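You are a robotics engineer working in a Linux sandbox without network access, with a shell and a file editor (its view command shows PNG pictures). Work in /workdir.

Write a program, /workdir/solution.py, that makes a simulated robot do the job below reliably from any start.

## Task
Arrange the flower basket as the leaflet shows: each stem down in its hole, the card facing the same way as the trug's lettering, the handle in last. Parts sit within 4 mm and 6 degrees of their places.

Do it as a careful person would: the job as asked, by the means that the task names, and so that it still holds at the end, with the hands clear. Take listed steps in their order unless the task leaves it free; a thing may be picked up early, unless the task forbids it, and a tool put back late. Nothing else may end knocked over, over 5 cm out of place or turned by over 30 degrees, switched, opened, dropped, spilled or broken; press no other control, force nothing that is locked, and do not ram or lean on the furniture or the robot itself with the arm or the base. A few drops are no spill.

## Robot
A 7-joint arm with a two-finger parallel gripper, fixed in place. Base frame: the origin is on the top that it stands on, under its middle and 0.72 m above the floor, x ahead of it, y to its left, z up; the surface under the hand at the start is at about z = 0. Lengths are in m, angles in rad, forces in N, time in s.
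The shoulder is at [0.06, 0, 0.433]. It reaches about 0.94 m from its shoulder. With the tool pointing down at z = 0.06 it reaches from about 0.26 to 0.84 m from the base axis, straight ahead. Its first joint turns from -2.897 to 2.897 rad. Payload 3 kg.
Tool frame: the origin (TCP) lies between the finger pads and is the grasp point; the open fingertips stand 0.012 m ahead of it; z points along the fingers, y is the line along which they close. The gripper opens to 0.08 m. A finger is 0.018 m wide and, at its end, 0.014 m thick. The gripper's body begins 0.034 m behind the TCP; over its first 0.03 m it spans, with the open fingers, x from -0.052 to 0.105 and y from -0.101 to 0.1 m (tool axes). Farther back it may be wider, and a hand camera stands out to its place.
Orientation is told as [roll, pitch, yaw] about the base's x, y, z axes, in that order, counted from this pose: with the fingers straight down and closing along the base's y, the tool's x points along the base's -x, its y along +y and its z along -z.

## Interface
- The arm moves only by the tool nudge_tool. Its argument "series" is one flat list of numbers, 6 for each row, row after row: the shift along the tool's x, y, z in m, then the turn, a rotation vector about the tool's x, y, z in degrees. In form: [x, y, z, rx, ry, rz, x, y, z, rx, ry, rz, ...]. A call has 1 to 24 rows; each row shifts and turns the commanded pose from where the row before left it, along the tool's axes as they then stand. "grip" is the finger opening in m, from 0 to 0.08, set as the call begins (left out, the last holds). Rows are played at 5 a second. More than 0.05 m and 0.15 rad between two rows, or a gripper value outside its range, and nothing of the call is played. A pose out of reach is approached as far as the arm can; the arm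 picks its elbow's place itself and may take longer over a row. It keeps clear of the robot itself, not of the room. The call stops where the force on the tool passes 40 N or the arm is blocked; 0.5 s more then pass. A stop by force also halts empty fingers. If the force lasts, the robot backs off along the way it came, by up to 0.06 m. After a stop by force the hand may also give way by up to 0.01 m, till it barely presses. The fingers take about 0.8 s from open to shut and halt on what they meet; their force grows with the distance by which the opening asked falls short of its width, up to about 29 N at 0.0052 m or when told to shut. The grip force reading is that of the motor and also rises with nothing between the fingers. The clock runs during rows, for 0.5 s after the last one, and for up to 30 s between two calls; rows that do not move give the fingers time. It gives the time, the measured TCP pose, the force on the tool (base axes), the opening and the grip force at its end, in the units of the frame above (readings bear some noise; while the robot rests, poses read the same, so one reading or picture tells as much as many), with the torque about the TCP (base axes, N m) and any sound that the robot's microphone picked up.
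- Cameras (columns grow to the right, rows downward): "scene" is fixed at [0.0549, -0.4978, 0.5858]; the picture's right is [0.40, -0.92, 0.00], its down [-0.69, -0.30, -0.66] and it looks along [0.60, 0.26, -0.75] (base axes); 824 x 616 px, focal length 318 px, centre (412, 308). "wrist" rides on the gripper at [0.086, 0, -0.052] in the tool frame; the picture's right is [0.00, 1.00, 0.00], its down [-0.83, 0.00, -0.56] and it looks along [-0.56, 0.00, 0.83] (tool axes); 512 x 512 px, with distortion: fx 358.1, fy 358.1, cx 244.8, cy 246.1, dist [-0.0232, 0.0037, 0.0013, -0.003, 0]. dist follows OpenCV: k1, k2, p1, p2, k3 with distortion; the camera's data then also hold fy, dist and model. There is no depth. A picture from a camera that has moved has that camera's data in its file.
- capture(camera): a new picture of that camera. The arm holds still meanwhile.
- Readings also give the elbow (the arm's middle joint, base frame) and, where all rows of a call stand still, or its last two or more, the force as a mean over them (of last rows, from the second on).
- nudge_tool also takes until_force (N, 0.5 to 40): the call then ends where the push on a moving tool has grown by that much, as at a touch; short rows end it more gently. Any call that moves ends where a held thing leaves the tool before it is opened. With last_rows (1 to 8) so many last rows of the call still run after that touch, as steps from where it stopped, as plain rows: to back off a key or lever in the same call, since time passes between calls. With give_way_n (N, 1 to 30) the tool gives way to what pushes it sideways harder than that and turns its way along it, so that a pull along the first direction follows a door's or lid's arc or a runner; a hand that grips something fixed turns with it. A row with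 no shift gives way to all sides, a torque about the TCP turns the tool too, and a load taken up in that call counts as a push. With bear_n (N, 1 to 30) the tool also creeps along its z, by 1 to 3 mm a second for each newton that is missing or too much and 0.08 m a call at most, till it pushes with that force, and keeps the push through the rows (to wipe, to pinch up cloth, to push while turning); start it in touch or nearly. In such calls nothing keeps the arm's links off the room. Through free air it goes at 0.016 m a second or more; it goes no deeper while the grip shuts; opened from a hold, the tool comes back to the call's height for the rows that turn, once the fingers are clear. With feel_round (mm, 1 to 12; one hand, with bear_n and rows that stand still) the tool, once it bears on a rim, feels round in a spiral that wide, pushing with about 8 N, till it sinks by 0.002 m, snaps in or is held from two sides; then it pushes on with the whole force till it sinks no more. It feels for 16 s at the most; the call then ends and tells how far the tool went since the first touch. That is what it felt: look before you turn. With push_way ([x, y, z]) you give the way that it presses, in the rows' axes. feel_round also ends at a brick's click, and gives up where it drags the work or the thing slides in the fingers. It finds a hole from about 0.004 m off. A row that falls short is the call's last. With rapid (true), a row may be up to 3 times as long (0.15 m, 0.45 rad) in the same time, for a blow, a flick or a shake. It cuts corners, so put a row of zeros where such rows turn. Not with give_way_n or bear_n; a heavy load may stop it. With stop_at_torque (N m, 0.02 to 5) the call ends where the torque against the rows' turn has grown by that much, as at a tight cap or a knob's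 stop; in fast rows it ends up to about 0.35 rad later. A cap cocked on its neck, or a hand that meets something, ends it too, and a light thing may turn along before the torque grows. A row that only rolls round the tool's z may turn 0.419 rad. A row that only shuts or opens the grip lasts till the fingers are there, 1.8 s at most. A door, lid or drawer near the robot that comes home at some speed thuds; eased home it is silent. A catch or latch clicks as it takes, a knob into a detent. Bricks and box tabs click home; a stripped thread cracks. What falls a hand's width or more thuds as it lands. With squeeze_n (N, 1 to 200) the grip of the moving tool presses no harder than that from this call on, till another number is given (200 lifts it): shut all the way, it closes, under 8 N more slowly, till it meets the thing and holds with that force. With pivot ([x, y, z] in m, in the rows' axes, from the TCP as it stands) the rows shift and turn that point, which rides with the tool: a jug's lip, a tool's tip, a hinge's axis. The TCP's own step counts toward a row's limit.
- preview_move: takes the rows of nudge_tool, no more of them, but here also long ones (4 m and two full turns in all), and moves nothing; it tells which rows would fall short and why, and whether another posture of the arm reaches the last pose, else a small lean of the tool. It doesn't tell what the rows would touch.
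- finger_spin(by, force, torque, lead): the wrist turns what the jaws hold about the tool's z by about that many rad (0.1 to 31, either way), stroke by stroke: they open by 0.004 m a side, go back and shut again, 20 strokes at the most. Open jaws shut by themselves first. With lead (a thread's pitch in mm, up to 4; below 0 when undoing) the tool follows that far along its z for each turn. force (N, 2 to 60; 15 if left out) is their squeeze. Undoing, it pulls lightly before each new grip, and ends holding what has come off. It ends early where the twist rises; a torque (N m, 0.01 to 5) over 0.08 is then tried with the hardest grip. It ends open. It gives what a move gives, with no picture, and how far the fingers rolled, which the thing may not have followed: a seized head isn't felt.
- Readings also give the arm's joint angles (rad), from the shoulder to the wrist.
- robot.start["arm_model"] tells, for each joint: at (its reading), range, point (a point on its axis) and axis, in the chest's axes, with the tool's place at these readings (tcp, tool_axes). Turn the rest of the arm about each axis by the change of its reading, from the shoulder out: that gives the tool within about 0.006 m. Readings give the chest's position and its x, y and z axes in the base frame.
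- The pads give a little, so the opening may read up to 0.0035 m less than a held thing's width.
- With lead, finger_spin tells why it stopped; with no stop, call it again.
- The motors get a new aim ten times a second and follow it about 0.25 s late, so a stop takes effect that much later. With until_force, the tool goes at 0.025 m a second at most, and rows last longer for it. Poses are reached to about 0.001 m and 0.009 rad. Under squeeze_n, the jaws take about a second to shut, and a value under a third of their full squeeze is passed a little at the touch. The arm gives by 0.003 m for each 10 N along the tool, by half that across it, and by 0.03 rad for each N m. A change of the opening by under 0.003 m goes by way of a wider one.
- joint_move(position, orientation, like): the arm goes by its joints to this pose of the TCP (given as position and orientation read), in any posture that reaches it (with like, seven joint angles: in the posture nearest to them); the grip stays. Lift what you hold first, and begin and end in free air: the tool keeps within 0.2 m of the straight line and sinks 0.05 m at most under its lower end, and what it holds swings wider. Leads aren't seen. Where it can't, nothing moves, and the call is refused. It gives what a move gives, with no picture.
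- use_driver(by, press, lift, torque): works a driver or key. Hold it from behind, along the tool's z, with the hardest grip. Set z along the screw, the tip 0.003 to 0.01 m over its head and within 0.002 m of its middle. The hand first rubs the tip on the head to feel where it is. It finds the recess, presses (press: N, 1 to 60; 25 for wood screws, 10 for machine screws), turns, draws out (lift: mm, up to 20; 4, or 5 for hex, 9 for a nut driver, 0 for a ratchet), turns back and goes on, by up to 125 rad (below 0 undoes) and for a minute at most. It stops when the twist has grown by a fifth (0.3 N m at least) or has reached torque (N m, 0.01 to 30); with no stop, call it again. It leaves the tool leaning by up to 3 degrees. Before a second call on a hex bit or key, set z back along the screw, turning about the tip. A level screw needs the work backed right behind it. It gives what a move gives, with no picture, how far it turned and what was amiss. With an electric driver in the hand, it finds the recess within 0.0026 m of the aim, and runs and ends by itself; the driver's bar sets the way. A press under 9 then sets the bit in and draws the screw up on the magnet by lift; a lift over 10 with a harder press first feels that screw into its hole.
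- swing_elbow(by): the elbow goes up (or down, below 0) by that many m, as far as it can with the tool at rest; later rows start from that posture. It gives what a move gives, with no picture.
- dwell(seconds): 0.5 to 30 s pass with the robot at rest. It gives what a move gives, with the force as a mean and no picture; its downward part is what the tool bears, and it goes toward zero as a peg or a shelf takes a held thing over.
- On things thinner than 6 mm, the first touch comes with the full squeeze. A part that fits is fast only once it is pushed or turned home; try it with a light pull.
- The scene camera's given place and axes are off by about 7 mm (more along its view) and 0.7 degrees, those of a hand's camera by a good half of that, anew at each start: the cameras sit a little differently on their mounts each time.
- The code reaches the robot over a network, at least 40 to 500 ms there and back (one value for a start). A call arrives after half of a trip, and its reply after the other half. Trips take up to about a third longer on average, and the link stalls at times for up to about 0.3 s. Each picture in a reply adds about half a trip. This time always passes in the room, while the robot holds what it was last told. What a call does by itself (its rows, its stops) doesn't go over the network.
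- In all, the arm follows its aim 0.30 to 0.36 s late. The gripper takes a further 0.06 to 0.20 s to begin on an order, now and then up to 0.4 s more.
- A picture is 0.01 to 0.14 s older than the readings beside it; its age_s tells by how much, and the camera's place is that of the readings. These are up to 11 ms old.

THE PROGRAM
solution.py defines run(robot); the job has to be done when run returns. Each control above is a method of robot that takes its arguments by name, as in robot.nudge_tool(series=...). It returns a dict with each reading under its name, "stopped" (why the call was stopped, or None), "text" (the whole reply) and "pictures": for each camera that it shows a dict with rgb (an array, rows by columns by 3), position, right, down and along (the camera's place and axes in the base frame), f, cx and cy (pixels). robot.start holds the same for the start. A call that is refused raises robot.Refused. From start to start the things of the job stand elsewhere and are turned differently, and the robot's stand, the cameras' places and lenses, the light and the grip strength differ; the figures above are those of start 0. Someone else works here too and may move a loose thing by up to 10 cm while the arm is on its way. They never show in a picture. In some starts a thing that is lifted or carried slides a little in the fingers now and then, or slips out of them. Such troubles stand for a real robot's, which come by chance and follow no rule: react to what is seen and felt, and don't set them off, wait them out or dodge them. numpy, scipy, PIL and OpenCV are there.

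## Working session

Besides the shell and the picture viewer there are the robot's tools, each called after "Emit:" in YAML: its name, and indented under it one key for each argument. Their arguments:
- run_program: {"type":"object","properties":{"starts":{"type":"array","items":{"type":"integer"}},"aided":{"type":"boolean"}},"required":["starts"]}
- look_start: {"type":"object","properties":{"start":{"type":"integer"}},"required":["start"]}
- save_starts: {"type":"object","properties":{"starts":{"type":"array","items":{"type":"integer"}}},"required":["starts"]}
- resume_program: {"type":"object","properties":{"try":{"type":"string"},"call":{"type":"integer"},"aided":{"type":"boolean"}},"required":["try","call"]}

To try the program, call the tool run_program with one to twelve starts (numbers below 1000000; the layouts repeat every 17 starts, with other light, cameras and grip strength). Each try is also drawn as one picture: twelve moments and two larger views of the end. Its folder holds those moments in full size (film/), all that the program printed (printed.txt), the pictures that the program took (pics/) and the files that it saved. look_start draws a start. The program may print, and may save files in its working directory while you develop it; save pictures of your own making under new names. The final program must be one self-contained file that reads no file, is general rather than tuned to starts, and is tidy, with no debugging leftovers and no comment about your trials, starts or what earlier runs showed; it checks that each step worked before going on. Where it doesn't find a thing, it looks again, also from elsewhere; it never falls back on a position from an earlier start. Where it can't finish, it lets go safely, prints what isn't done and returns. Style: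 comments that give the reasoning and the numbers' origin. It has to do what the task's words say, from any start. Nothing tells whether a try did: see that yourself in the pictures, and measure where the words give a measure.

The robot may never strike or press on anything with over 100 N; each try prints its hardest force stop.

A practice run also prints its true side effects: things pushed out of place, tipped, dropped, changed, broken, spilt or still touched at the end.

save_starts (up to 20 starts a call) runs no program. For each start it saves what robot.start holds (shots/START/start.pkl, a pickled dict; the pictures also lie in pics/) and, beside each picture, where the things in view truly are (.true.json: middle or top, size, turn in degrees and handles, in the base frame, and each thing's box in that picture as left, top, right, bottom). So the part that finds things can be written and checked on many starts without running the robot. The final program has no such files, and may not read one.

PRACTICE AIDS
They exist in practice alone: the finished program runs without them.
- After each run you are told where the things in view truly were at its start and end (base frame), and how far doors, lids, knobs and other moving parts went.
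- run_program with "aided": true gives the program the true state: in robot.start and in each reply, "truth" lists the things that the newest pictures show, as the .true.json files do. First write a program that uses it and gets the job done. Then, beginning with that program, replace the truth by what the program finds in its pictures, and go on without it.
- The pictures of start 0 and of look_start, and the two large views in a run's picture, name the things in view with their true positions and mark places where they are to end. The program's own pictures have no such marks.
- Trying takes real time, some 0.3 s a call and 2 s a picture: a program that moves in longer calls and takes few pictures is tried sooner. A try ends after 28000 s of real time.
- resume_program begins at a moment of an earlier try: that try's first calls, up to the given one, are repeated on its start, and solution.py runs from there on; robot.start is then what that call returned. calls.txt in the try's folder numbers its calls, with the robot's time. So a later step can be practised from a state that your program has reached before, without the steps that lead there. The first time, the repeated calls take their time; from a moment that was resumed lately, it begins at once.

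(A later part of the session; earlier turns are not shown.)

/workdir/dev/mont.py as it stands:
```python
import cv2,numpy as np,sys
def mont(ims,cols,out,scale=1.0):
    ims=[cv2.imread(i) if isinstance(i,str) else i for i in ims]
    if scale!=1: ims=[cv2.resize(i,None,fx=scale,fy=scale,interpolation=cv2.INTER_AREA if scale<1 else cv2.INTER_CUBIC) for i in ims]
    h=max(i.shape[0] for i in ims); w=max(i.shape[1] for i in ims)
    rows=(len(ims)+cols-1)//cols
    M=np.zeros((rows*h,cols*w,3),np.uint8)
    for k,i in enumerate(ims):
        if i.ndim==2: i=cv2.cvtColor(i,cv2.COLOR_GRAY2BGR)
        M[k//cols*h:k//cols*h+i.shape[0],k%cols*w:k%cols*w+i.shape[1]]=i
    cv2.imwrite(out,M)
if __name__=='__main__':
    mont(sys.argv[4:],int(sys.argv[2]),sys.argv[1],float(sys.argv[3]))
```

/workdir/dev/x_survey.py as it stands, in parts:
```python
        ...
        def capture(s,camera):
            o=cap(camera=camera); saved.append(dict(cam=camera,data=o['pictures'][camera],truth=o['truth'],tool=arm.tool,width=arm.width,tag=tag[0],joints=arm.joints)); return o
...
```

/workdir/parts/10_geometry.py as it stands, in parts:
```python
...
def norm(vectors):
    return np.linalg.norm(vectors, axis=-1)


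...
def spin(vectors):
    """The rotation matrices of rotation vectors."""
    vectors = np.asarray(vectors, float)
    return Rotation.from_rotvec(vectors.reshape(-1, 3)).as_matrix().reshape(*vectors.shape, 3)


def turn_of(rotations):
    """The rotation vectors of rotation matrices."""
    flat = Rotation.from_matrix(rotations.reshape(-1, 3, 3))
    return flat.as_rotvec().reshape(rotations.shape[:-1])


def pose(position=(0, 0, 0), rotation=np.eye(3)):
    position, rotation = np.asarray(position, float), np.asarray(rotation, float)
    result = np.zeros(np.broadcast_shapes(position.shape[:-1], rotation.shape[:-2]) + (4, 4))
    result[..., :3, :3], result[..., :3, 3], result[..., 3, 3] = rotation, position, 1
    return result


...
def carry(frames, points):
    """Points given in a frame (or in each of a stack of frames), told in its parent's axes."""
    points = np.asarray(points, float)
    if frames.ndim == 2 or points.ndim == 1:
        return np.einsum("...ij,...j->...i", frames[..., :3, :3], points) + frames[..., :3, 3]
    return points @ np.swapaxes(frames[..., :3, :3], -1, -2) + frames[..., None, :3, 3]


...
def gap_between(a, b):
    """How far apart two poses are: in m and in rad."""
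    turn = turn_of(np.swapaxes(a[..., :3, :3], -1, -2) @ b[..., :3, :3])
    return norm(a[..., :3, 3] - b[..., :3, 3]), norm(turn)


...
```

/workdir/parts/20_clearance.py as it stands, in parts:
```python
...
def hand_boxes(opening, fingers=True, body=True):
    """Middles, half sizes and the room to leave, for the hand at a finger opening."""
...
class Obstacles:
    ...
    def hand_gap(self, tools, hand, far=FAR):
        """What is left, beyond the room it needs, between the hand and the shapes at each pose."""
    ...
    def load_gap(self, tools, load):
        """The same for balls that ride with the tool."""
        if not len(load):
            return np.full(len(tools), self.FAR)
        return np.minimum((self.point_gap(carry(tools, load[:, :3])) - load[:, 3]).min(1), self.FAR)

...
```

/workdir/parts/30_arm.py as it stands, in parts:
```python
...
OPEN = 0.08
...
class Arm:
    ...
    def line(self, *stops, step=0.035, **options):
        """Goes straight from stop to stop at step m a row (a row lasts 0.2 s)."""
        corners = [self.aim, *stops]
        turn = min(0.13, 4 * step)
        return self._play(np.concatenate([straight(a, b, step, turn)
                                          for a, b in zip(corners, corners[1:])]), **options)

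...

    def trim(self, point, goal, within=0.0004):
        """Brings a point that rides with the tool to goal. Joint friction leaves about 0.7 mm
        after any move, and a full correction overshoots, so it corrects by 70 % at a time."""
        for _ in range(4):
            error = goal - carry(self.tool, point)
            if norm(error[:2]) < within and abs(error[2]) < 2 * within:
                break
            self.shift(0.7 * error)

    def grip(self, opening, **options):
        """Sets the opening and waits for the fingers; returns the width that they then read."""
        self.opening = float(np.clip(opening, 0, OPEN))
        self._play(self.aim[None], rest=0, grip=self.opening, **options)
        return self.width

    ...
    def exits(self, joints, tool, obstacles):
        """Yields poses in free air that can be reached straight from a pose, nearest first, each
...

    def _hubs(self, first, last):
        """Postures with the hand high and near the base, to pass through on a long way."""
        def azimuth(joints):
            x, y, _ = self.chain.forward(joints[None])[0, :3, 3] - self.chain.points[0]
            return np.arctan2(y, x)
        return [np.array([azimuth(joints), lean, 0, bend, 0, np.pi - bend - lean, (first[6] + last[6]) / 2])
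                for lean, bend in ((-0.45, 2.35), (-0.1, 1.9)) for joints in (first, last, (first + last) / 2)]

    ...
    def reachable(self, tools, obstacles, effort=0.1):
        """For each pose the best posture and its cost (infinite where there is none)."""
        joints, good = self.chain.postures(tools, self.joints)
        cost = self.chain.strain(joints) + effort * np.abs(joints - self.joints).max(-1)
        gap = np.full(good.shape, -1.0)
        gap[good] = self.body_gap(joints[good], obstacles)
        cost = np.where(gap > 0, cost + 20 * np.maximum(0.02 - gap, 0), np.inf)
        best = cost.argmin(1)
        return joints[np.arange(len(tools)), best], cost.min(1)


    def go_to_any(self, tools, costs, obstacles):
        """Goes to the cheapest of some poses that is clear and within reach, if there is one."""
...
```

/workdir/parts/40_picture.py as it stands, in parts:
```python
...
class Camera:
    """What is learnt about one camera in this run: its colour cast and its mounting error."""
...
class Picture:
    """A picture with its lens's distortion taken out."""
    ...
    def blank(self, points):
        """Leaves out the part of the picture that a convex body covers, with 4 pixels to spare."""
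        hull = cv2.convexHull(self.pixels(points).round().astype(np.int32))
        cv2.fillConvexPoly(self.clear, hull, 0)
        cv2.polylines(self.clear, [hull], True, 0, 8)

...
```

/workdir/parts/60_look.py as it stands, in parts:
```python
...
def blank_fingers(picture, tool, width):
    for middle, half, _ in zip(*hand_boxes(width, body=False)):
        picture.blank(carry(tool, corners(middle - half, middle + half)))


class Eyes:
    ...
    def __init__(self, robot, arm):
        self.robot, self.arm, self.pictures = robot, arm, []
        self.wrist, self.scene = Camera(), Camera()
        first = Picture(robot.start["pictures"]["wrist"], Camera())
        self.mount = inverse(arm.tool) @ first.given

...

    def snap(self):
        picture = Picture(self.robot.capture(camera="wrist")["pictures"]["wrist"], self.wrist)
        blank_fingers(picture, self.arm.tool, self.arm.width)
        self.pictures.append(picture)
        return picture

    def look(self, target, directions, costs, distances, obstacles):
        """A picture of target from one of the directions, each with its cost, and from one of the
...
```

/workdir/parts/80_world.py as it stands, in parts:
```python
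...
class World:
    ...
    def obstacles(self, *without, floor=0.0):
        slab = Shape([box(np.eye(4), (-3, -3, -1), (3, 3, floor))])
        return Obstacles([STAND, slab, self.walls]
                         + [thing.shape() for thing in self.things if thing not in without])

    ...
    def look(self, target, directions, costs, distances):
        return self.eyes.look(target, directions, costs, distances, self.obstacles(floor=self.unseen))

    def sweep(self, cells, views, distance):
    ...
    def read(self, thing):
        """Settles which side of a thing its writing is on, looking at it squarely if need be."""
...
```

```bash
cd /workdir; cat parts/85_plan.py; cat dev/x_log.py dev/x_census.py dev/mk.sh dev/t_plan.py dev/t_map.py
```

```text
# ---------------------------------------------------------------------------------------------
# Holds: the ways in which the fingers can take each kind of thing.
# ---------------------------------------------------------------------------------------------

# In the thing's frame: the tool, and the point that is gripped. Then the width between the shut
# fingers, the opening to come with, and a cost for how much less sure this hold is than the
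# best. A rough hold serves only to move a thing aside.
Hold = namedtuple("Hold", "tool point width opening cost rough")


def backed(tools, by):
    return tools @ pose((0, 0, -by))


def hold_at(point, width, opening, cost, lean=0, roll=0, turn=0, depth=0.0, rough=False):
    """A hold on a point that lies depth ahead of the TCP. From above and closing along y, the
    tool is turned about z, rolled about x and then leans about its own y (degrees); a positive
    lean lowers the camera. The pads end 12 mm ahead of the TCP, so depth costs more and more."""
    turn, roll, lean = np.radians((turn, roll, lean))
    rotation = spin(turn * UP) @ spin((roll, 0, 0)) @ spin((0, -lean, 0)) @ TOOL_DOWN
    return Hold(backed(pose(point, rotation), depth), np.array(point, float), width, opening,
                cost + 8000 * depth ** 2, rough)


def flower_holds(kind, stems, tips):
    """Across the head; across the stem at some heights, and roughly at some near the tip; and on
    the head's rim, with the fingertips just short of the calyx."""
    low, high, radius = kind.drum
    head, holds = (0, 0, (low + high) / 2), []
    for lean, side in itertools.product((0, 20, 35, 45, 55, 65, 75, 90, 105, 120, 135), (1, -1)):
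        holds += [hold_at(head, 2 * radius, 2 * radius + spare, 0.004 * lean + 35 * (0.016 - spare),
                          side * lean, depth=depth, rough=lean > 90)
                  for depth in (0, 0.004, 0.008, 0.011)[:3 + (kind is LAVENDER)] for spare in (0.016, 0.008)]
        holds += [hold_at((0, 0, z), 2 * STEM, opening, 0.2 + 0.004 * lean + 35 * (0.02 - opening),
                          side * lean, depth=depth, rough=lean > 105 or z in tips)
                  for z in (stems + tips) * (lean > 50) for depth in (0.003, 0.008) for opening in (0.02, 0.012)]
    return holds + [hold_at(head, high - low, high - low + spare, 0.7 - 8000 * depth ** 2 + 35 * (0.016 - spare),
                            roll=roll, depth=depth, rough=True)
                    for roll in (90, -90) for spare in (0.016, 0.008)
                    for depth in [max(0.0195, radius - 0.001)] * (kind is not LAVENDER)]


def brick_holds():
    """Across its top edge: the trug's sides come up to 20 mm under that."""
    return [hold_at((x, 0, 0.054), 0.054, opening, 12 * abs(x) + 0.01 * abs(lean) + 30 * (OPEN - opening),
                    lean, depth=depth)
            for x in (0, -0.025, 0.025, -0.05, 0.05, -0.07, 0.07) for depth in (0, 0.007)
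            for lean in (0, -12, 12, -24, 24, -36, 36, -50, 50) for opening in (OPEN, 0.066)]


def card_holds():
    """By its edges or by its faces."""
    return [hold_at((0, -0.0013, 0.066), width, width + 0.018, cost + 0.004 * abs(lean), side * lean,
                    turn=turn + half, depth=depth)
            for width, turn, cost in ((0.04, 90, 0), (0.0026, 0, 0.3)) for half in (0, 180)
            for lean in (0, 9, 16, 25, 35, 45, 60, 75) for side in (1, -1) for depth in (0, 0.006, 0.011)]


def handle_holds():
    """On its wrap. Rolled about the bar, the camera sees past the bar to the far leg."""
    return [hold_at((0, 0, BAR_Z), 2 * WRAP, 0.04, 0.5 * (roll == 0) + 0.008 * abs(roll) + 0.01 * abs(lean),
                    lean, roll, depth=depth)
            for roll in (0, -20, 20, -35, 35, -50, 50, -65, 65, -80, 80)
            for lean in (0, -15, 15, -30, 30) for depth in (0, 0.004, 0.008)]


def self_clear(kind, holds):
    """The holds in which only the pads touch the thing."""
    itself = Obstacles([kind.shape])
    return [hold for hold in holds if itself.hand_gap(hold.tool[None], hand_boxes(hold.opening), 0.001) > -0.001]


HOLDS = {kind: self_clear(kind, holds) for kind, holds in {
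    **{rose: flower_holds(rose, (0.034,), (0.014,)) for rose in ROSES},
    DAISY: flower_holds(DAISY, (0.05, 0.072), (0.03,)),
    SUNFLOWER: flower_holds(SUNFLOWER, (0.07, 0.1), (0.04,)), LAVENDER: flower_holds(LAVENDER, (0.07,), ()),
    BRICK: brick_holds(), CARD: card_holds(), HANDLE: handle_holds()}.items()}


def unseen_tip(hold):
    """A cost for holds in which the camera cannot check the tip that is to find a hole: it sees
    from 0 to 69 degrees off the tool's z, and the head hides what lies behind it."""
    eye = carry(hold.tool, (0.086, 0, -0.052))
    x, _, z = -eye @ hold.tool[:3, :3]
    return 0.7 * (not 0.03 < np.arctan2(-x, z) < 1.15 or norm(eye[:2]) < 0.25 * eye[2])


# ---------------------------------------------------------------------------------------------
# Planning: choosing a hold with which a thing can be both picked up and set where it is to go.
# ---------------------------------------------------------------------------------------------

# The tool's poses before, at and after a pick or a setting down, and the posture at the first.
Move = namedtuple("Move", "cost joints stops")
BACK_OFF, HOVER, RELEASE = 0.06, 0.052, 0.009
ROOMY = 0.005  # a gap that costs nothing


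def twins(kind, frame):
    """The frames that stand for the same pose of a thing. A flower's begin with y level."""
    if kind in FLOWERS:
        level, third = across(frame[:3, 2])
        return pose(frame[:3, 3], np.column_stack([-third, level, frame[:3, 2]]) @ yaws(15))
    return frame @ pose(rotation=yaws(360 if kind is CARD else 180))


def narrowest(ways, openings, obstacles, least=0.0):
    """The hand's narrowest gap along each of some ways, up to ROOMY. Once it is under least, the
    rest of a way is left out."""
    gaps, openings = np.full(len(ways[0]), ROOMY), np.broadcast_to(openings, len(ways[0]))
    for opening, way in itertools.product(np.unique(openings), ways):
        left = (gaps > least) & (openings == opening)
        if left.any():
            gaps[left] = np.minimum(gaps[left], obstacles.hand_gap(way[left], hand_boxes(opening), ROOMY))
    return gaps


def tightness(gaps):
    return np.where(gaps > 0, 100 * (ROOMY - gaps), np.inf)


def workable(tools, least=0.0):
    """A quick first test: the shut hand is over the table, the fingers point no more than 20
    degrees upward, and the wrist, 0.21 m behind them, is within the arm's 0.8 m."""
    middles, halves, room = hand_boxes(0.01)
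    lowest = tools[:, 2, :3] @ middles.T - np.abs(tools[:, 2, :3]) @ halves.T - room
    return (tools[:, 2, 3] + lowest.min(1) > least) & (tools[:, 2, 2] < 0.35) \
        & (norm(carry(tools, (0, 0, -0.21)) - (0.06, 0, 0.433)) < 0.795)


def cheapest(costs):
    return np.argsort(costs)[:np.isfinite(costs).sum()]


def moves(arm, tools, costs, stops_of, obstacles, most):
    """Yields the index and the Move of poses that the arm can work at, the cheaper ones first.
    For an index, stops_of gives the stops with the arm as it is on coming and on going, or None."""
    order = cheapest(costs)[:most]
    for first in range(0, len(order), 40):
        batch = order[first:first + 40]
        joints, strain = arm.reachable(tools[batch], obstacles, effort=0.02)
        for best in cheapest(costs[batch] + strain)[:20]:
            stops, coming, going = stops_of(batch[best])
            if stops is None:
                continue
            ends = [arm.follows(joints[best], [stops[1], end], obstacles) for end in stops[::2]]
            if all(posture is not None and next(each.exits(posture, end, obstacles), None)
                   for each, posture, end in zip((coming, going), ends, stops[::2])):
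                yield batch[best], Move(costs[batch[best]] + strain[best], ends[0], stops)


def turned(point, axis, angles):
    """The motions that turn things about a line."""
    return pose(point, spin(np.multiply.outer(angles, axis))) @ pose(-point)


def grips(thing, holds, askew):
    """Pairs of a hold and the tool's pose for it on a thing where it is. Fingers may also come
    askew, by up to 45 degrees, at a flower that lies or at the card's faces: they swing it into
    line as they shut, and need a wider opening for that."""
    frames, found = twins(thing.kind, thing.frame), []
    for hold in holds:
        tools, point = frames @ hold.tool, carry(thing.frame, hold.point)
        swings = hold.width < 0.01 if thing.kind is CARD else \
            thing.kind in FLOWERS and not thing.upright and hold.opening - hold.width < 0.01
        for angle in (0, 0.38, -0.38, 0.76, -0.76)[:5 if askew and swings else 1]:
            wider = (0.022 if hold.width < 0.025 else 0.008) * np.tan(abs(angle))
            own = hold._replace(opening=round(hold.opening + wider, 3), cost=hold.cost + 1.5 * abs(angle))
            swung = turned(point, UP, angle) @ tools
            found += [(own, tool) for tool in swung[workable(swung, -0.004)]]
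    return found


def varied(thing, pairs, obstacles):
    """For a thing in a tight corner: holds that lie between the listed ones, by small random
    changes to those that come nearest to fitting."""
    chance, found = np.random.default_rng(0), []
    tools, openings = np.array([tool for _, tool in pairs]), [hold.opening for hold, _ in pairs]
    gaps = narrowest([tools], openings, obstacles, -1)
    for index in np.argsort([0.003 * hold.cost for hold, _ in pairs] - gaps)[:60]:
        hold, tool = pairs[index]
        is_flower, point = thing.kind in FLOWERS, carry(thing.frame, hold.point)
        for lean, roll, swing, side, depth in chance.uniform(-1, 1, (40, 5)):
            change = turned(carry(inverse(hold.tool), hold.point), (0, 1, 0), 0.13 * lean) \
                @ pose((0.005 * side, 0, 0.002 * depth))
            swung = turned(point, UP, 0.15 * swing * is_flower) \
                @ turned(point, thing.frame[:3, 2], 0.13 * roll * is_flower)
            found.append((hold._replace(tool=hold.tool @ change, cost=hold.cost + 0.2), swung @ tool @ change))
    return found


def approaches(thing, tools, openings, obstacles):
    """For each pose the direction that the open hand best comes from, and a cost. That is along
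    the fingers if it can be; their gap is a slot, so it may also be aslant."""
    itself, costs, comes = Obstacles([thing.shape()]), np.full(len(tools), np.inf), np.zeros((len(tools), 3))
    own = np.flatnonzero(workable(tools))
    own = own[narrowest([tools[own]], openings[own], obstacles) > 0]
    for direction in -np.concatenate([cone(0), cone(0.5, count=8), cone(1.1, count=2)]):
        slant = 0.5 * np.arccos(-direction[2])
        left = own[costs[own] > slant + 0.3]
        come = tools[left, :3, :3] @ direction
        ways = [shifted(tools[left], by * come) for by in (BACK_OFF, 0.02, 0, 0.008, 0.04)]
        cost = tightness(narrowest(ways, openings[left], obstacles)) + slant
        clear = np.flatnonzero(cost < costs[left])
        clear = clear[narrowest([way[clear] for way in ways], openings[left[clear]], itself, -0.001) > -0.001]
        costs[left[clear]], comes[left[clear]] = cost[clear], come[clear]
    return comes, costs


def picks(arm, thing, pairs, obstacles, extra=lambda hold: 0):
    """Yields holds with the Move that picks a thing up in them; extra gives each a further cost."""
    holds, tools = [hold for hold, _ in pairs], np.reshape([tool for _, tool in pairs], (-1, 4, 4))
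    comes, costs = approaches(thing, tools, np.array([hold.opening for hold in holds]), obstacles)
    costs += 1.5 * np.abs(tools[:, 2, 1]) * (not thing.upright)  # best with both fingers equally low
    for index in np.flatnonzero(np.isfinite(costs)):
        costs[index] += holds[index].cost + extra(holds[index])
    touching = min(obstacles.load_gap(thing.frame[None], thing.balls(thing.frame))[0], 0)

    def stops_of(index):
        """What stands in a hole leaves straight up, by 5 mm more than the hole is deep; anything
        else may also leave as the hand came. It may not run into more than it touches now."""
        tool, hold = tools[index], holds[index]
        load = Thing(thing.kind, inverse(hold.tool)).balls(np.eye(4))
        in_hole = thing.upright and thing.kind is not BRICK
        for leave in [0.033 * UP] if in_hole else [0.04 * UP, BACK_OFF * comes[index]]:
            way = shifted(tool, np.linspace(0, 1, 5)[:, None] * leave)
            if leave[2] > 0.01 and obstacles.hand_gap(way, hand_boxes(hold.width)).min() > 0 \
                    and obstacles.load_gap(way, load).min() > touching - 0.003:
                return ([shifted(tool, BACK_OFF * comes[index]), tool, way[-1]],
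                        arm.holding(hold.opening, NO_BALLS), arm.holding(hold.width, load))
        return None, None, None

    for index, move in moves(arm, tools, costs, stops_of, obstacles, 480):
        yield holds[index], move


def setting(goals, grasp, width, obstacles):
    """The tool's poses that bring a thing held at grasp to each of some goals, and their costs."""
    tools = goals @ grasp
    costs, own = np.full(len(tools), np.inf), workable(tools)
    ways = [backed(tools[own], by) for by in (0, 0.015, 0.04)] + [shifted(tools[own], up * UP) for up in (0.02, HOVER)]
    costs[own] = tightness(narrowest(ways, min(width + RELEASE, OPEN), obstacles))
    return tools, costs


def best_setting(arm, kind, goals, costs, grasp, width, obstacles):
    """The Move that sets a thing held at grasp at the best of some goals, or None."""
    tools, tight = setting(goals, grasp, width, obstacles)
    arms = arm.holding(width, Thing(kind, np.eye(4)).balls(grasp)), arm.holding(width + RELEASE, NO_BALLS)

    def stops_of(index):
        return [shifted(tools[index], HOVER * UP), tools[index], backed(tools[index], 0.04)], *arms

    return next((move for _, move in moves(arm, tools, costs + tight, stops_of, obstacles, 120)), None)


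def best_transfer(arm, thing, pairs, goals, costs, obstacles, extra):
    """The cost, the hold and the pick that serve best to bring a thing to one of some goals, or
    None. Of the first three holds that work at both ends it takes the cheapest."""
    rough, settings, found = {}, {}, []

    def at_goal(hold):
        key = hold.tool.tobytes()
        if key not in rough:
            rough[key] = (costs + setting(goals, hold.tool, hold.width, obstacles)[1]).min()
        return rough[key] + extra(hold)

    for hold, pick in itertools.islice(picks(arm, thing, pairs, obstacles, at_goal), 40):
        key = hold.tool.tobytes()
        if key not in settings:
            settings[key] = best_setting(arm, thing.kind, goals, costs, hold.tool, hold.width, obstacles)
            if settings[key]:
                found.append((pick.cost - rough[key] + settings[key].cost, hold, pick))
        if len(found) > 2 or found and pick.cost > found[0][0] + 0.3:
            break
    return min(found, key=lambda each: each[0], default=None)


# ---- development only ----
import pickle as _pickle, time as _time, traceback as _tb
np.set_printoptions(suppress=True,precision=4,linewidth=200)
_LOG=open('log.txt','w'); _S=dict(t=0.0,truth=[],calls=0,pics=[])
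_MID={'trug':(0,0,.025),'brick':(0,0,.029),'flower board':(0,0,.017),'handle board':(0,0,.018),'leaflet':(0,.0965,.133),'handle':(0,0,.101),'card':(0,0,.037),'red rose':(0,0,.036),'pink rose':(0,0,.036),'daisy':(0,0,.054),'sunflower':(0,0,.071),'lavender':(0,0,.0725)}
_KEY={'handle':'cane','red rose':'red ch','pink rose':'pink ch','daisy':'daisy','sunflower':'sunfl','lavender':'lavender'}
def _vs(th):
    n=th.kind.name; c=carry(th.frame,_MID[n]); L=[t for t in _S['truth'] if _KEY.get(n,n) in t['name']]
    s='<%s %s z%s'%(n,np.round(c,3),np.round(th.frame[:3,2],2))
    if L:
        t=min(L,key=lambda t:norm(c-t['centre'])); e=1000*(c-t['centre'])
        s+=' err%s'%np.round(e,1) if norm(e)<40 else ' FALSE?'
        s+=' dtilt%.0f'%(np.degrees(np.arccos(np.clip(th.frame[2,2],-1,1)))-t.get('tilt',0))
        if n in('trug','brick','card','handle','leaflet') or 'board' in n: s+=' dyaw%.1f'%((np.degrees(yaw_of(th.frame))-t['yaw']+180)%360-180)
    return s+'>'
def note(*words):
    def f(w):
        if isinstance(w,Thing): return _vs(w)
        if isinstance(w,(float,np.floating)): return '%.3g'%w
        return str(w)
    print('[%d|%.0f|%.0f]'%(_S['calls'],_S['t'],_time.process_time()),*map(f,words),file=_LOG,flush=True)
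class _Spy:
    def __init__(s,robot): s.r=robot; s.Refused=robot.Refused; s.start=robot.start; s._take(robot.start)
    def _take(s,o):
        _S['t']=o.get('time',_S['t']) or _S['t']
        new=o.get('truth') or []
        names=[t['name'] for t in new]
        old=[u for u in _S['truth'] if u['name'] not in names or ('chenille' in u['name'] and 'sunfl' not in u['name'] and names.count(u['name'])<2 and all(t['name']!=u['name'] or norm(np.subtract(t['centre'],u['centre']))>0.004 for t in new))]
        _S['truth']=list(new)+old[:40]
    def __getattr__(s,name):
        def call(**k):
            _S['calls']+=1
            try: o=getattr(s.r,name)(**k)
            except s.r.Refused as e:
                note('REFUSED',name,str(e)[:150]); raise
            s._take(o)
            if o.get('stopped'): note('  stopped',name,str(o['stopped'])[:90],o.get('wrist_force'))
            if o.get('sound') or 'thud' in o.get('text',''): note('  SOUND',o.get('sound'))
            return o
        return call
_snap=Eyes.snap
def _snap2(self):
    p=_snap(self); p.call=_S['calls']; _S['pics'].append(dict(call=p.call,tool=self.arm.tool,width=self.arm.width,joints=self.arm.joints,truth=_S['truth'])); return p
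Eyes.snap=_snap2
def _dump(world,name):
    _pickle.dump(dict(things=[(t.kind.name,t.frame) for t in world.things],walls=tuple(world.walls),error=world.eyes.wrist.error,balance=world.eyes.wrist.balance,pics=_S['pics'],truth=_S['truth'],joints=world.arm.joints,call=_S['calls']),open(name,'wb'))

def run(robot):
    robot=_Spy(robot); arm=Arm(robot); eyes=Eyes(robot,arm); world=World(arm,eyes)
    try: world.survey()
    except Exception: note(_tb.format_exc()); print('EXC')
    for t in world.things: note('FINAL',t)
    note('cpu',_time.process_time(),'pics',len(eyes.pictures))
    print(len(world.things),sum('FALSE' in _vs(t) for t in world.things),len(eyes.pictures))
    _dump(world,'world.pkl')
#!/bin/bash
# usage: mk.sh [extra files]  -> solution.py from parts + extras
cd /workdir; cat parts/*.py "$@" > solution.py; python3 -c "import ast;ast.parse(open('solution.py').read())" && wc -l solution.py
exec(open('/workdir/dev/t_map.py').read())
ORDER=[(BRICK,0,0),(CARD,0,-1),(PINK_ROSE,-1,-1),(PINK_ROSE,1,-1),(RED_ROSE,-2,-1),(RED_ROSE,2,-1),(DAISY,-1,1),(DAISY,1,1),(SUNFLOWER,0,1),(LAVENDER,-2,1),(LAVENDER,2,1),(HANDLE,0,0)]
def nm(h):
    H=h.tool; lean=np.degrees(np.arccos(-H[2,2]))*(1 if H[2,0]<1e-6 else -1)
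    return ('rim' if abs(H[2,1])>0.95 else '%d%s'%(round(lean),'s' if h.width<0.005 else ''))
def anypick(w,th,O):
    P=grips(th,HOLDS[th.kind],True)
    for n in (0,1):
        if n: P=varied(th,P,O)
        b=next(picks(w.arm,th,P,O),None)
        if b: return '%.1f/%s%s'%(b[1].cost,nm(b[0]),'*'*n)
if __name__=='__main__' and 't_plan' in sys.argv[0]:
  for k in sys.argv[1:]:
    w=pw(RUNS[int(k)])
    T=w.one(TRUG).frame; done=[]; out='%2s'%k; t0=time.time()
    for kind,i,j in ORDER:
        G=T@pose((0,0,TRUG_FLOOR) if kind is BRICK else (0,0,0.022) if kind is HANDLE else (i*HOLE_PITCH,j*HOLE_ROW,0.042))
        goals=twins(kind,shifted(G,0.014*UP*(kind in FLOWERS)))
        res=[]
        for th in w.all_of(kind):
            if th in done: continue
            O=w.obstacles(th); b=best_transfer(w.arm,th,grips(th,[h for h in HOLDS[kind] if not h.rough],kind is CARD),goals,0,O,lambda h:unseen_tip(h)*(kind not in(BRICK,HANDLE))); res.append((b[0] if b else 99,b,th))
        c,b,th=min(res,key=lambda r:r[0]); 
        if b: out+=' %s%.1f/%s'%(kind.name[0],c,nm(b[1]))
        else:
            for _,_,th in res:
                b=anypick(w,th,w.obstacles(th))
                if b: out+=' %s(R%s)'%(kind.name[0],b); break
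            else:
                b=anypick(w,th,w.obstacles(*w.all_of(*FLOWERS,HANDLE),th,*done))
                out+=' %s:%s%s'%(kind.name,'BLOCKED' if b else 'NONE',th.anchor[:2].round(2))
        th.frame=G; done.append(th)
    print(out,'%.0fs'%(time.time()-t0),flush=True)
exec(open('/workdir/dev/lib.py').read())
def topmap(w,size=640,c=None,r=0.55):
    im=np.full((size,size,3),40,np.uint8)
    pts=np.concatenate([t.points for t in w.things]+[np.zeros((1,3))]); c=(pts.min(0)+pts.max(0))/2 if c is None else c
    px=lambda P:np.round(np.stack([size/2-(P[...,1]-c[1])*size/2/r,size/2-(P[...,0]-c[0])*size/2/r],-1)).astype(np.int32)
    def bx(f,h,col,fill=False):
        P=cv2.convexHull(px(carry(f,corners(-h,h))))
        cv2.fillConvexPoly(im,P,col) if fill else cv2.polylines(im,[P],True,col,1)
    for f,h in w.walls.boxes: bx(f,h,(70,70,70) if h[2]>0.6 else (50,60,80),True)
    for f,h in STAND.boxes: bx(f,h,(200,200,200))
    for t in w.things:
        col=PAL.get(t.kind.marks[0][0],(255,255,255)); s=t.shape()
        for f,h in s.boxes: bx(f,h,col)
        for b in s.balls: cv2.circle(im,tuple(map(int,px(b[:3]))),max(1,int(b[3]*size/2/r)),col,-1)
    T=w.one(TRUG).frame; cv2.line(im,*[tuple(map(int,p)) for p in px(carry(T,[(-0.05,-0.04,0),(0.05,-0.04,0)]))],(0,255,255),2)
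    return im
def pw(run):
    w=rworld(run); w.things=[Thing(KINDS[n],f) for n,f in pickle.load(open('/workdir/tmp/%s.things'%run,'rb'))]; return w
RUNS={int(r.split('start')[1].split('.')[0]):os.path.basename(r)[:-7] for r in glob.glob('/workdir/tmp/*.things')}
if __name__=='__main__' and 'map' in sys.argv[0]:
    ims=[]
    for k in sys.argv[1:]:
        im=topmap(pw(RUNS[int(k)]),600); cv2.putText(im,k,(5,20),0,0.7,(255,255,255)); ims.append(im)
    cv2.imwrite('/workdir/tmp/a.png',np.vstack([np.hstack(ims[i:i+3]) for i in range(0,len(ims),3)]))
```

```bash
cd /workdir; cat dev/lib.py; sed -n 1,200p dev/x_phys.py; ls runs; cat shots/0/pics/*scene*.true.json | head -c 2500; ls shots/0 shots/0/pics
```

```text
import glob,pickle,json,sys,os,time
sys.path.insert(0,'/workdir/dev')
from mont import mont
for f in sorted(glob.glob('/workdir/parts/*.py')): exec(compile(open(f).read(),f,'exec'))
np.set_printoptions(suppress=True,linewidth=200,precision=4)
def start_of(i): return pickle.load(open(f'/workdir/shots/{i}/start.pkl','rb'))
DATA={int(d.split('start')[1].split('/')[0]):d for d in sorted(glob.glob('/workdir/runs/00[89]_start*/data.pkl'))}
def load(i):
    S=pickle.load(open(DATA[i],'rb')); w=Camera(); pics=[]; T=[]
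    for s in S:
        s['data']['rgb']=cv2.imdecode(s['data']['rgb'],1)
        if s['cam']=='wrist':
            p=Picture(s['data'],w); p.tool=s['tool']; p.width=s['width']; p.tag=s['tag']; p.joints=s['joints']; blank_fingers(p,p.tool,p.width); pics.append(p)
        for t in s['truth']:
            if not any(t['name']==u['name'] and norm(np.subtract(t['centre'],u['centre']))<0.004 for u in T): T.append(t)
    return pics,T
def tframe(T,name):
    t=[t for t in T if name in t['name']][0]; return flat_pose(*t['centre'][:2],np.radians(t['yaw']),t['foot_top_z'][0])
def bgr(p): return np.ascontiguousarray(p.rgb[...,::-1])
def crop(im,c,r,z=1):
    M=np.array([[z,0,r*z-c[0]*z],[0,z,r*z-c[1]*z]],float); return cv2.warpAffine(im,M,(int(2*r*z),int(2*r*z)),flags=cv2.INTER_CUBIC)
def cload(i):
    pics,T=load(i); pics[0].camera.error=pickle.load(open('/workdir/dev/cal.pkl','rb'))[i]; return pics,T
def rect(p,frame,u,v,xr,yr,res,grid=0.01,gain=1.0):
    """plane through frame's origin spanned by local axes u,v"""
    X,Y=np.meshgrid(np.arange(xr[0],xr[1],res),np.arange(yr[1],yr[0],-res))
    P=carry(frame,X[...,None]*np.array(u,float)+Y[...,None]*np.array(v,float))
    im=cv2.remap(bgr(p),p.pixels(P).astype(np.float32),None,cv2.INTER_CUBIC)
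    im=np.clip(im*gain,0,255).astype(np.uint8)
    if grid:
        for x in np.arange(np.ceil(xr[0]/grid),xr[1]/grid):
            c=int(round((x*grid-xr[0])/res)); cv2.line(im,(c,0),(c,5),(0,255,255))
            if x%2==0: cv2.putText(im,'%d'%round(x*grid*1000),(c-10,15),0,0.3,(0,255,255))
            for y in np.arange(np.ceil(yr[0]/grid),yr[1]/grid):
                r=int(round((yr[1]-y*grid)/res)); im[min(r,im.shape[0]-1),min(c,im.shape[1]-1)]=(0,255,255)
        for y in np.arange(np.ceil(yr[0]/grid),yr[1]/grid):
            r=int(round((yr[1]-y*grid)/res)); cv2.line(im,(0,r),(5,r),(0,255,255))
            if y%2==0: cv2.putText(im,'%d'%round(y*grid*1000),(6,r+3),0,0.3,(0,255,255))
    return im
KN={'trug':TRUG,'brick':BRICK,'flower board':RACK,'handle board':BOARD,'leaflet':LEAFLET,'cane':HANDLE,'card':CARD,'red':RED_ROSE,'pink':PINK_ROSE,'daisy':DAISY,'sunfl':SUNFLOWER,'laven':LAVENDER}
MID={'trug':(0,0,.025),'brick':(0,0,.029),'flower board':(0,0,.017),'handle board':(0,0,.018),'leaflet':(0,.0965,.133),'cane':(0,0,.101),'card':(0,0,.037),'red':(0,0,.036),'pink':(0,0,.036),'daisy':(0,0,.054),'sunfl':(0,0,.071),'laven':(0,0,.0725)}
def terr(T,n,th):
    c=carry(th.frame,MID[n]); L=[t for t in T if n in t['name'] or ('board' in n and 'board' in t['name'])]
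    if not L: return None,None
    t=min(L,key=lambda t:norm(c-t['centre'])); return c-t['centre'],t
PAL={'blue':(255,100,0),'green':(0,200,0),'wood':(40,90,140),'yellow':(0,255,255),'purple':(255,0,160),'pink':(200,150,255),'red':(0,0,255),'pale':(255,255,255)}
def maskim(p):
    im=np.zeros(p.rgb.shape,np.float32)
    for k,c in PAL.items():
        m=p.mask(k)[...,None]/255.; im=im*(1-m)+m*np.array(c)
    return (im*(p.clear[...,None]>0)).astype(np.uint8)
def draw(im,p,th,col=(0,255,255)):
    pts,_,_=outline(th.kind.parts,th.frame,p)
    for x,y in p.pixels(pts):
        if 0<=x<im.shape[1]-1 and 0<=y<im.shape[0]-1: im[int(round(y)),int(round(x))]=col
    return im
KINDS={k.name:k for k in KN.values()}
def rload(d,name='world.pkl'):
    d=d if '/' in d else '/workdir/runs/'+d
    W=pickle.load(open(d+'/'+name,'rb')); cam=Camera(); cam.error=W['error']; cam.balance=W['balance']; pics=[]
    files=sorted(glob.glob(d+'/pics/*_wrist.png'),key=lambda f:int(os.path.basename(f).split('_')[0]))
    for m,f in zip(W['pics'],files[1:]):
        j=json.load(open(f[:-3]+'json')); j['rgb']=cv2.imread(f)[...,::-1]
        p=Picture(j,cam); p.__dict__.update(m); blank_fingers(p,p.tool,p.width); pics.append(p)
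    W['things']=[Thing(KINDS[n],f) for n,f in W['things']]
    return pics,W
def zoom(p,th,size=250,margin=1.25,mask=False,gain=1.0,col=(0,255,255),pts=None):
    px=p.pixels(th.points if pts is None else pts); c=(px.min(0)+px.max(0))/2; r=min(max((px.max(0)-px.min(0)).max()/2*margin,15),300); z=size/2/r
    M=np.array([[z,0,size/2-c[0]*z],[0,z,size/2-c[1]*z]]); im=cv2.warpAffine(maskim(p) if mask else np.clip(bgr(p)*gain,0,255).astype(np.uint8),M,(size,size),flags=cv2.INTER_CUBIC)
    q=p.pixels(outline(th.kind.parts,th.frame,p)[0])@M[:,:2].T+M[:,2]
    for x,y in q: cv2.circle(im,(int(round(x)),int(round(y))),0,col,-1)
    cv2.putText(im,str(getattr(p,'call','')),(2,12),0,0.4,(255,255,255))
    return im
class FakeEyes: pass
def rworld(run,name='world.pkl'):
    pics,W=rload(run,name); st=start_of(int(run.split('start')[1])%17)
    class R: start=st
    arm=Arm(R); arm.joints=W['joints']; arm.tool=arm.aim=arm.chain.forward(arm.joints[None])[0]
    e=FakeEyes(); e.pictures=pics; w=World(arm,e); w.things=W['things']; w.walls=Shape(*W['walls']); w.truth=W['truth']; w.unseen=0.08
    return w

def run(robot):
    import time
    np.set_printoptions(suppress=True,precision=4)
    arm=Arm(robot)
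    T={}
    for t in robot.start['truth']: T.setdefault(t['name'],[]).append(t)
    def truth(name):
        o=robot.capture(camera='scene')
        return [(t['centre'],t['yaw'],t['tilt']) for t in o['truth'] if name in t['name']]
    def snap(): robot.capture(camera='wrist')
    def down(p,yaw): return pose(p,spin(yaw*UP)@TOOL_DOWN)
    obst=Obstacles([STAND,TABLE_TOP,Shape([box(np.eye(4),(0,-1,0),(1,1,0.16))])])
    def go(tool):
        t0=time.process_time()
        j,c=arm.reachable(tool[None],obst)
        legs=arm.route(j[0],tool,obst)
        print('go',c,None if legs is None else [l[0] is None for l in legs],round(time.process_time()-t0,2),end=' ')
        print(arm.travel(legs),arm.stopped,np.round(1000*(arm.tool-tool)[:3,3],1))
    b=T['green foam brick'][0]; tr=T['blue wooden trug'][0]
    by=np.radians(b['yaw']); ty=np.radians(tr['yaw']); bc=np.array(b['centre']); tc=np.array(tr['centre'])
    go(down((*bc[:2],0.25),by))
    arm.line(down((*bc[:2],0.10),by)); snap()
    b=[t for t in robot.capture(camera='wrist')['truth'] if 'brick' in t['name']][0]; bc=np.array(b['centre']); by=np.radians(b['yaw'])
    arm.line(down((*bc[:2],0.10),by))
    arm.line(down((*bc[:2],0.063),by),step=0.01,until_force=8)
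    print('grip',arm.grip(0.0),truth('brick'))
    arm.line(down((*bc[:2],0.30),by)); print(arm.width,arm.force)
    go(down((*tc[:2],0.30),ty))
    arm.line(down((*tc[:2],0.115),ty)); arm.trim(np.zeros(3),np.array((*tc[:2],0.115))); snap(); print(truth('brick'))
    print(arm.line(down((*tc[:2],0.05),ty),step=0.003,until_force=5),arm.tool[:3,3],arm.force,truth('brick'))
    arm.grip(0.08); arm.shift(0.08*UP); snap(); print(truth('brick'),truth('trug'))
    b=[t for t in robot.capture(camera='wrist')['truth'] if 'brick' in t['name']][0]; bc=np.array(b['centre']); by=np.radians(b['yaw'])
    B=flat_pose(*bc[:2],by); top=bc[2]+0.029
    for k,(l,hx,depth) in enumerate(zip(T['chenille lavender sprig'],(0.08,-0.08),(0.010,0.07))):
        c=np.array(l['centre'])
        arm.grip(0.04)
        go(down((*c[:2],0.25),-0.8)); arm.line(down((*c[:2],0.135),-0.8),step=0.01,until_force=8)
        print('grip',arm.grip(0),truth('lav')); snap()
        arm.line(down((*c[:2],0.30),-0.8),step=0.02); print(arm.width,truth('lav')); snap()
        h=carry(B,(hx,0.016,top)); L=0.127
        go(down((*h[:2],0.30),-0.8)); arm.line(down(h+(L+0.006)*UP,-0.8)); arm.trim(np.zeros(3),h+(L+0.006)*UP); snap(); print('hole',h,truth('lav'))
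        for d in np.arange(0.005,depth+1e-6,0.005):
            ok=arm.line(down(h+(L-d)*UP,-0.8),step=0.002,until_force=4); print(round(d,3),ok,round(top+L-arm.tool[2,3],4),arm.force)
            if not ok: break
        print(truth('lav')); arm.grip(0.04); robot.dwell(seconds=1); print('released',truth('lav')); snap()
        arm.shift(0.1*UP); snap()
    c=np.array(T['greeting card pick'][0]['centre']); cy=np.radians(T['greeting card pick'][0]['yaw'])
    def cardpose(p,yaw): return pose(p,spin(yaw*UP)@spin(np.radians(25)*np.array([1.,0,0]))@spin(-np.pi/2*UP)@TOOL_DOWN)
    for flip in (0,):
        g=cardpose((*c[:2],0.070),cy); print(g[:3,:3])
        arm.grip(0.06)
        go(shifted(g,-0.2*g[:3,2])); arm.line(shifted(g,-0.05*g[:3,2])); snap(); print(arm.line(g,step=0.005,until_force=5))
        print('grip',arm.grip(0),truth('card')); snap()
        arm.shift(0.035*UP,step=0.01); arm.line(shifted(g,-0.22*g[:3,2])); snap(); print(arm.width,truth('card'))
        h=carry(B,(0,-0.016,top)); L=0.062
        go(cardpose((*h[:2],0.30),by)); arm.line(cardpose(h+(L+0.006)*UP,by)); arm.trim(np.zeros(3),h+(L+0.006)*UP); snap(); print('hole',h,truth('card'))
        for d in np.arange(0.005,0.05,0.005):
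            ok=arm.line(cardpose(h+(L-d)*UP,by),step=0.002,until_force=4); print(round(d,3),ok,round(top+L-arm.tool[2,3],4),arm.force)
            if not ok: break
        print(truth('card')); arm.grip(0.06); robot.dwell(seconds=1); print('released',truth('card')); snap()
        arm.shift(-0.08*arm.tool[:3,2]); snap()
002_start4
003_start4
005_start4
006_start10
006_start18
006_start4
007_start0
008_start0
008_start4
008_start6
009_start1
009_start10
009_start12
009_start14
009_start15
009_start2
009_start3
009_start5
009_start7
009_start8
009_start9
010_start11
010_start13
010_start16
011_start0
011_start1
011_start10
011_start12
011_start2
011_start3
011_start4
011_start5
011_start6
011_start7
011_start8
011_start9
{"time_s": 0.0, "things": [{"name": "blue wooden trug", "centre": [0.238, -0.425, 0.025], "size": [0.251, 0.075, 0.05], "yaw": 6.0, "tilt": 0, "foot_top_z": [0.0, 0.05], "box": [368, 364, 455, 528]}, {"name": "green foam brick", "centre": [0.205, -0.728, 0.037], "size": [0.2, 0.054, 0.058], "yaw": -72.0, "tilt": 0, "foot_top_z": [0.008, 0.066], "box": [527, 508, 704, 574]}, {"name": "red chenille rose", "centre": [0.465, -0.087, 0.01], "size": [0.03, 0.03, 0.072], "yaw": -11.0, "tilt": 77, "foot_top_z": [-0.016, 0.035], "box": [314, 287, 336, 307]}, {"name": "red chenille rose", "centre": [0.356, -0.046, 0.023], "size": [0.03, 0.03, 0.072], "yaw": 171.0, "tilt": 90, "foot_top_z": [0.004, 0.041], "box": [269, 310, 296, 328]}, {"name": "pink chenille rose", "centre": [0.152, -0.256, 0.009], "size": [0.03, 0.03, 0.072], "yaw": -171.0, "tilt": 77, "foot_top_z": [-0.016, 0.035], "box": [288, 438, 329, 461]}, {"name": "pink chenille rose", "centre": [0.431, -0.47, 0.015], "size": [0.03, 0.03, 0.072], "yaw": -39.0, "tilt": 90, "foot_top_z": [0.0, 0.03], "box": [462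, 347, 487, 376]}, {"name": "white chenille daisy", "centre": [0.218, -0.119, 0.02], "size": [0.041, 0.041, 0.108], "yaw": -5.0, "tilt": 79, "foot_top_z": [-0.011, 0.05], "box": [252, 374, 296, 402]}, {"name": "white chenille daisy", "centre": [0.415, -0.268, 0.012], "size": [0.041, 0.041, 0.108], "yaw": -25.0, "tilt": 79, "foot_top_z": [-0.019, 0.042], "box": [369, 325, 404, 355]}, {"name": "chenille lavender sprig", "centre": [0.383, -0.094, 0.081], "size": [0.018, 0.018, 0.145], "yaw": -90.0, "tilt": 1, "foot_top_z": [0.008, 0.153], "box": [290, 277, 308, 317]}, {"name": "chenille lavender sprig", "centre": [0.382, -0.195, 0.081], "size": [0.018, 0.018, 0.145], "yaw": -90.0, "tilt": 1, "foot_top_z": [0.008, 0.153], "box": [333, 293, 346, 331]}, {"name": "chenille sunflower", "centre": [0.401, 0.038, 0.015], "size": [0.055, 0.055, 0.142], "yaw": -99.0, "tilt": 79, "foot_top_z": [-0.025, 0.056], "box": [236, 286, 291, 323]}, {"name": "greeting card pick", "centre": [0.279, -0.703, 0.045], "size": [0.04, 0.005, 0.074], "yaw": -72.0, "tilt": 2, "foot_top_z": [0.008, 0.082], "box": [583, 472, 619, 482]}, {"name": "cane handle", "centre": [0.324, -0.688, 0.109], "size": [0.239, 0.014, 0.202], "yaw": -72.0, "tilt": 0, "foot_top_z": [0.008, 0.21], "box": [510, 398, 711, 459]}, {"name": "basket leaflet", "centre": [0.568, -0.34, 0.133], "size": [0.42, 0.193, 0.265], "yaw": -90.0, "tilt": 0, "foot_top_z": [0.0shots/0:
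pics
start.pkl

shots/0/pics:
000_scene.json
000_scene.png
000_scene.true.json
000_wrist.json
000_wrist.png
000_wrist.true.json
```

View /workdir/start0/pics/000_scene.png

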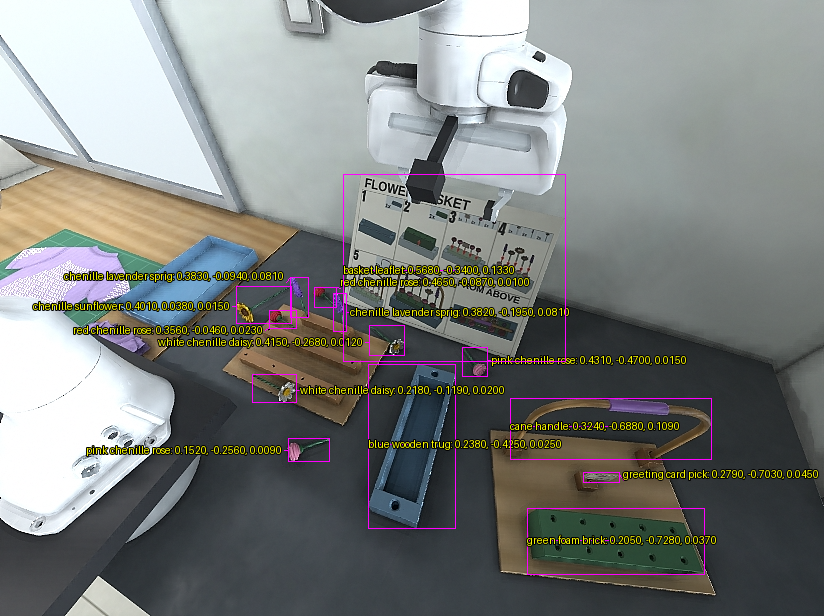

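```bash
cd /workdir; cat dev/ed.py; cp -r parts tmp/parts_bak_ctxN; python3 - <<'EOF'
exec(open('/workdir/dev/ed.py').read())
f='parts/30_arm.py'
s=open(f).read()
a=s.index('    def trim(self'); b=s.index('    def grip(self')
s=s[:a]+'''    def trim(self, goal, point):
        """Brings the tool to goal, as judged at a point that rides with it. Joint friction leaves
        about 0.7 mm after any move, and a full correction overshoots, so it makes 70 % at a time."""
        for _ in range(4):
            at = carry(self.tool, point)
            shift, turn = carry(goal, point) - at, turn_of(goal[:3, :3] @ self.tool[:3, :3].T)
            if norm(shift * (1, 1, 0.5)) < 0.0004 and norm(turn) < 0.004:
                break
            self.line(pose(at + 0.7 * shift, spin(0.7 * turn)) @ pose(-at) @ self.aim)

'''+s[b:]
s=s.replace('''    def _hubs(self, first, last):''','''    def withdraw(self, obstacles, wider):
        """Goes straight out to free air, and on till it is clear of the wider obstacles too."""
        end = self.aim
        for _, _, end in self.exits(self.joints, self.aim, obstacles):
            if wider.hand_gap(end[None], hand_boxes(OPEN))[0] > 0 and wider.load_gap(end[None], self.load)[0] > 0:
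                break
        return gap_between(self.aim, end)[0] < 0.001 or self.line(end, step=0.025)

    def _hubs(self, first, last):''')
s=s.replace('''cost.min(1)


    def go_to_any''','''cost.min(1)

    def go_to_any''')
open(f,'w').write(s)

f='parts/60_look.py'
s=open(f).read()
s=s.replace('''        self.wrist, self.scene = Camera(), Camera()
''','''        self.wrist, self.scene = Camera(), Camera()
        self.held = []  # the convex parts of what the hand holds, in the tool's axes
''')
s=s.replace('''    def snap(self):
        picture = Picture(self.robot.capture(camera="wrist")["pictures"]["wrist"], self.wrist)
        blank_fingers(picture, self.arm.tool, self.arm.width)
        self.pictures.append(picture)
        return picture
''','''    def shoot(self):
        """A picture with the fingers left out."""
        picture = Picture(self.robot.capture(camera="wrist")["pictures"]["wrist"], self.wrist)
        blank_fingers(picture, self.arm.tool, self.arm.width)
        return picture

    def snap(self):
        """A picture of the table, to keep: what the hand holds is left out as well."""
        picture = self.shoot()
        for points in self.held:
            picture.blank(carry(self.arm.tool, points))
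        self.pictures.append(picture)
        return picture
''')
open(f,'w').write(s)

f='parts/80_world.py'
s=open(f).read()
s=s.replace('''        return self.eyes.look(target, directions, costs, distances, self.obstacles(floor=self.unseen))
''','''        wider = self.obstacles(floor=self.unseen)
        self.arm.withdraw(self.obstacles(), wider)
        return self.eyes.look(target, directions, costs, distances, wider)
''')
open(f,'w').write(s)
EOF
grep -n "blank" parts/*.py | head -20
```

```text
def sub(f,a,b,n=1):
    f=f if '/' in f else '/workdir/parts/'+f
    s=open(f).read(); assert a in s,(f,a); open(f,'w').write(s.replace(a,b) if n==0 else s.replace(a,b,n))
def between(f,a,b,new):
    f=f if '/' in f else '/workdir/parts/'+f
    s=open(f).read(); i=s.index(a); j=len(s) if b is None else s.index(b,i); open(f,'w').write(s[:i]+new+s[j:])
parts/40_picture.py:73:    def blank(self, points):
parts/60_look.py:8:def blank_fingers(picture, tool, width):
parts/60_look.py:10:        picture.blank(carry(tool, corners(middle - half, middle + half)))
parts/60_look.py:29:        blank_fingers(picture, self.arm.tool, self.arm.width)
parts/60_look.py:36:            picture.blank(carry(self.arm.tool, points))
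parts/72_search.py:132:    more, on a blank side by under 3 %."""
```

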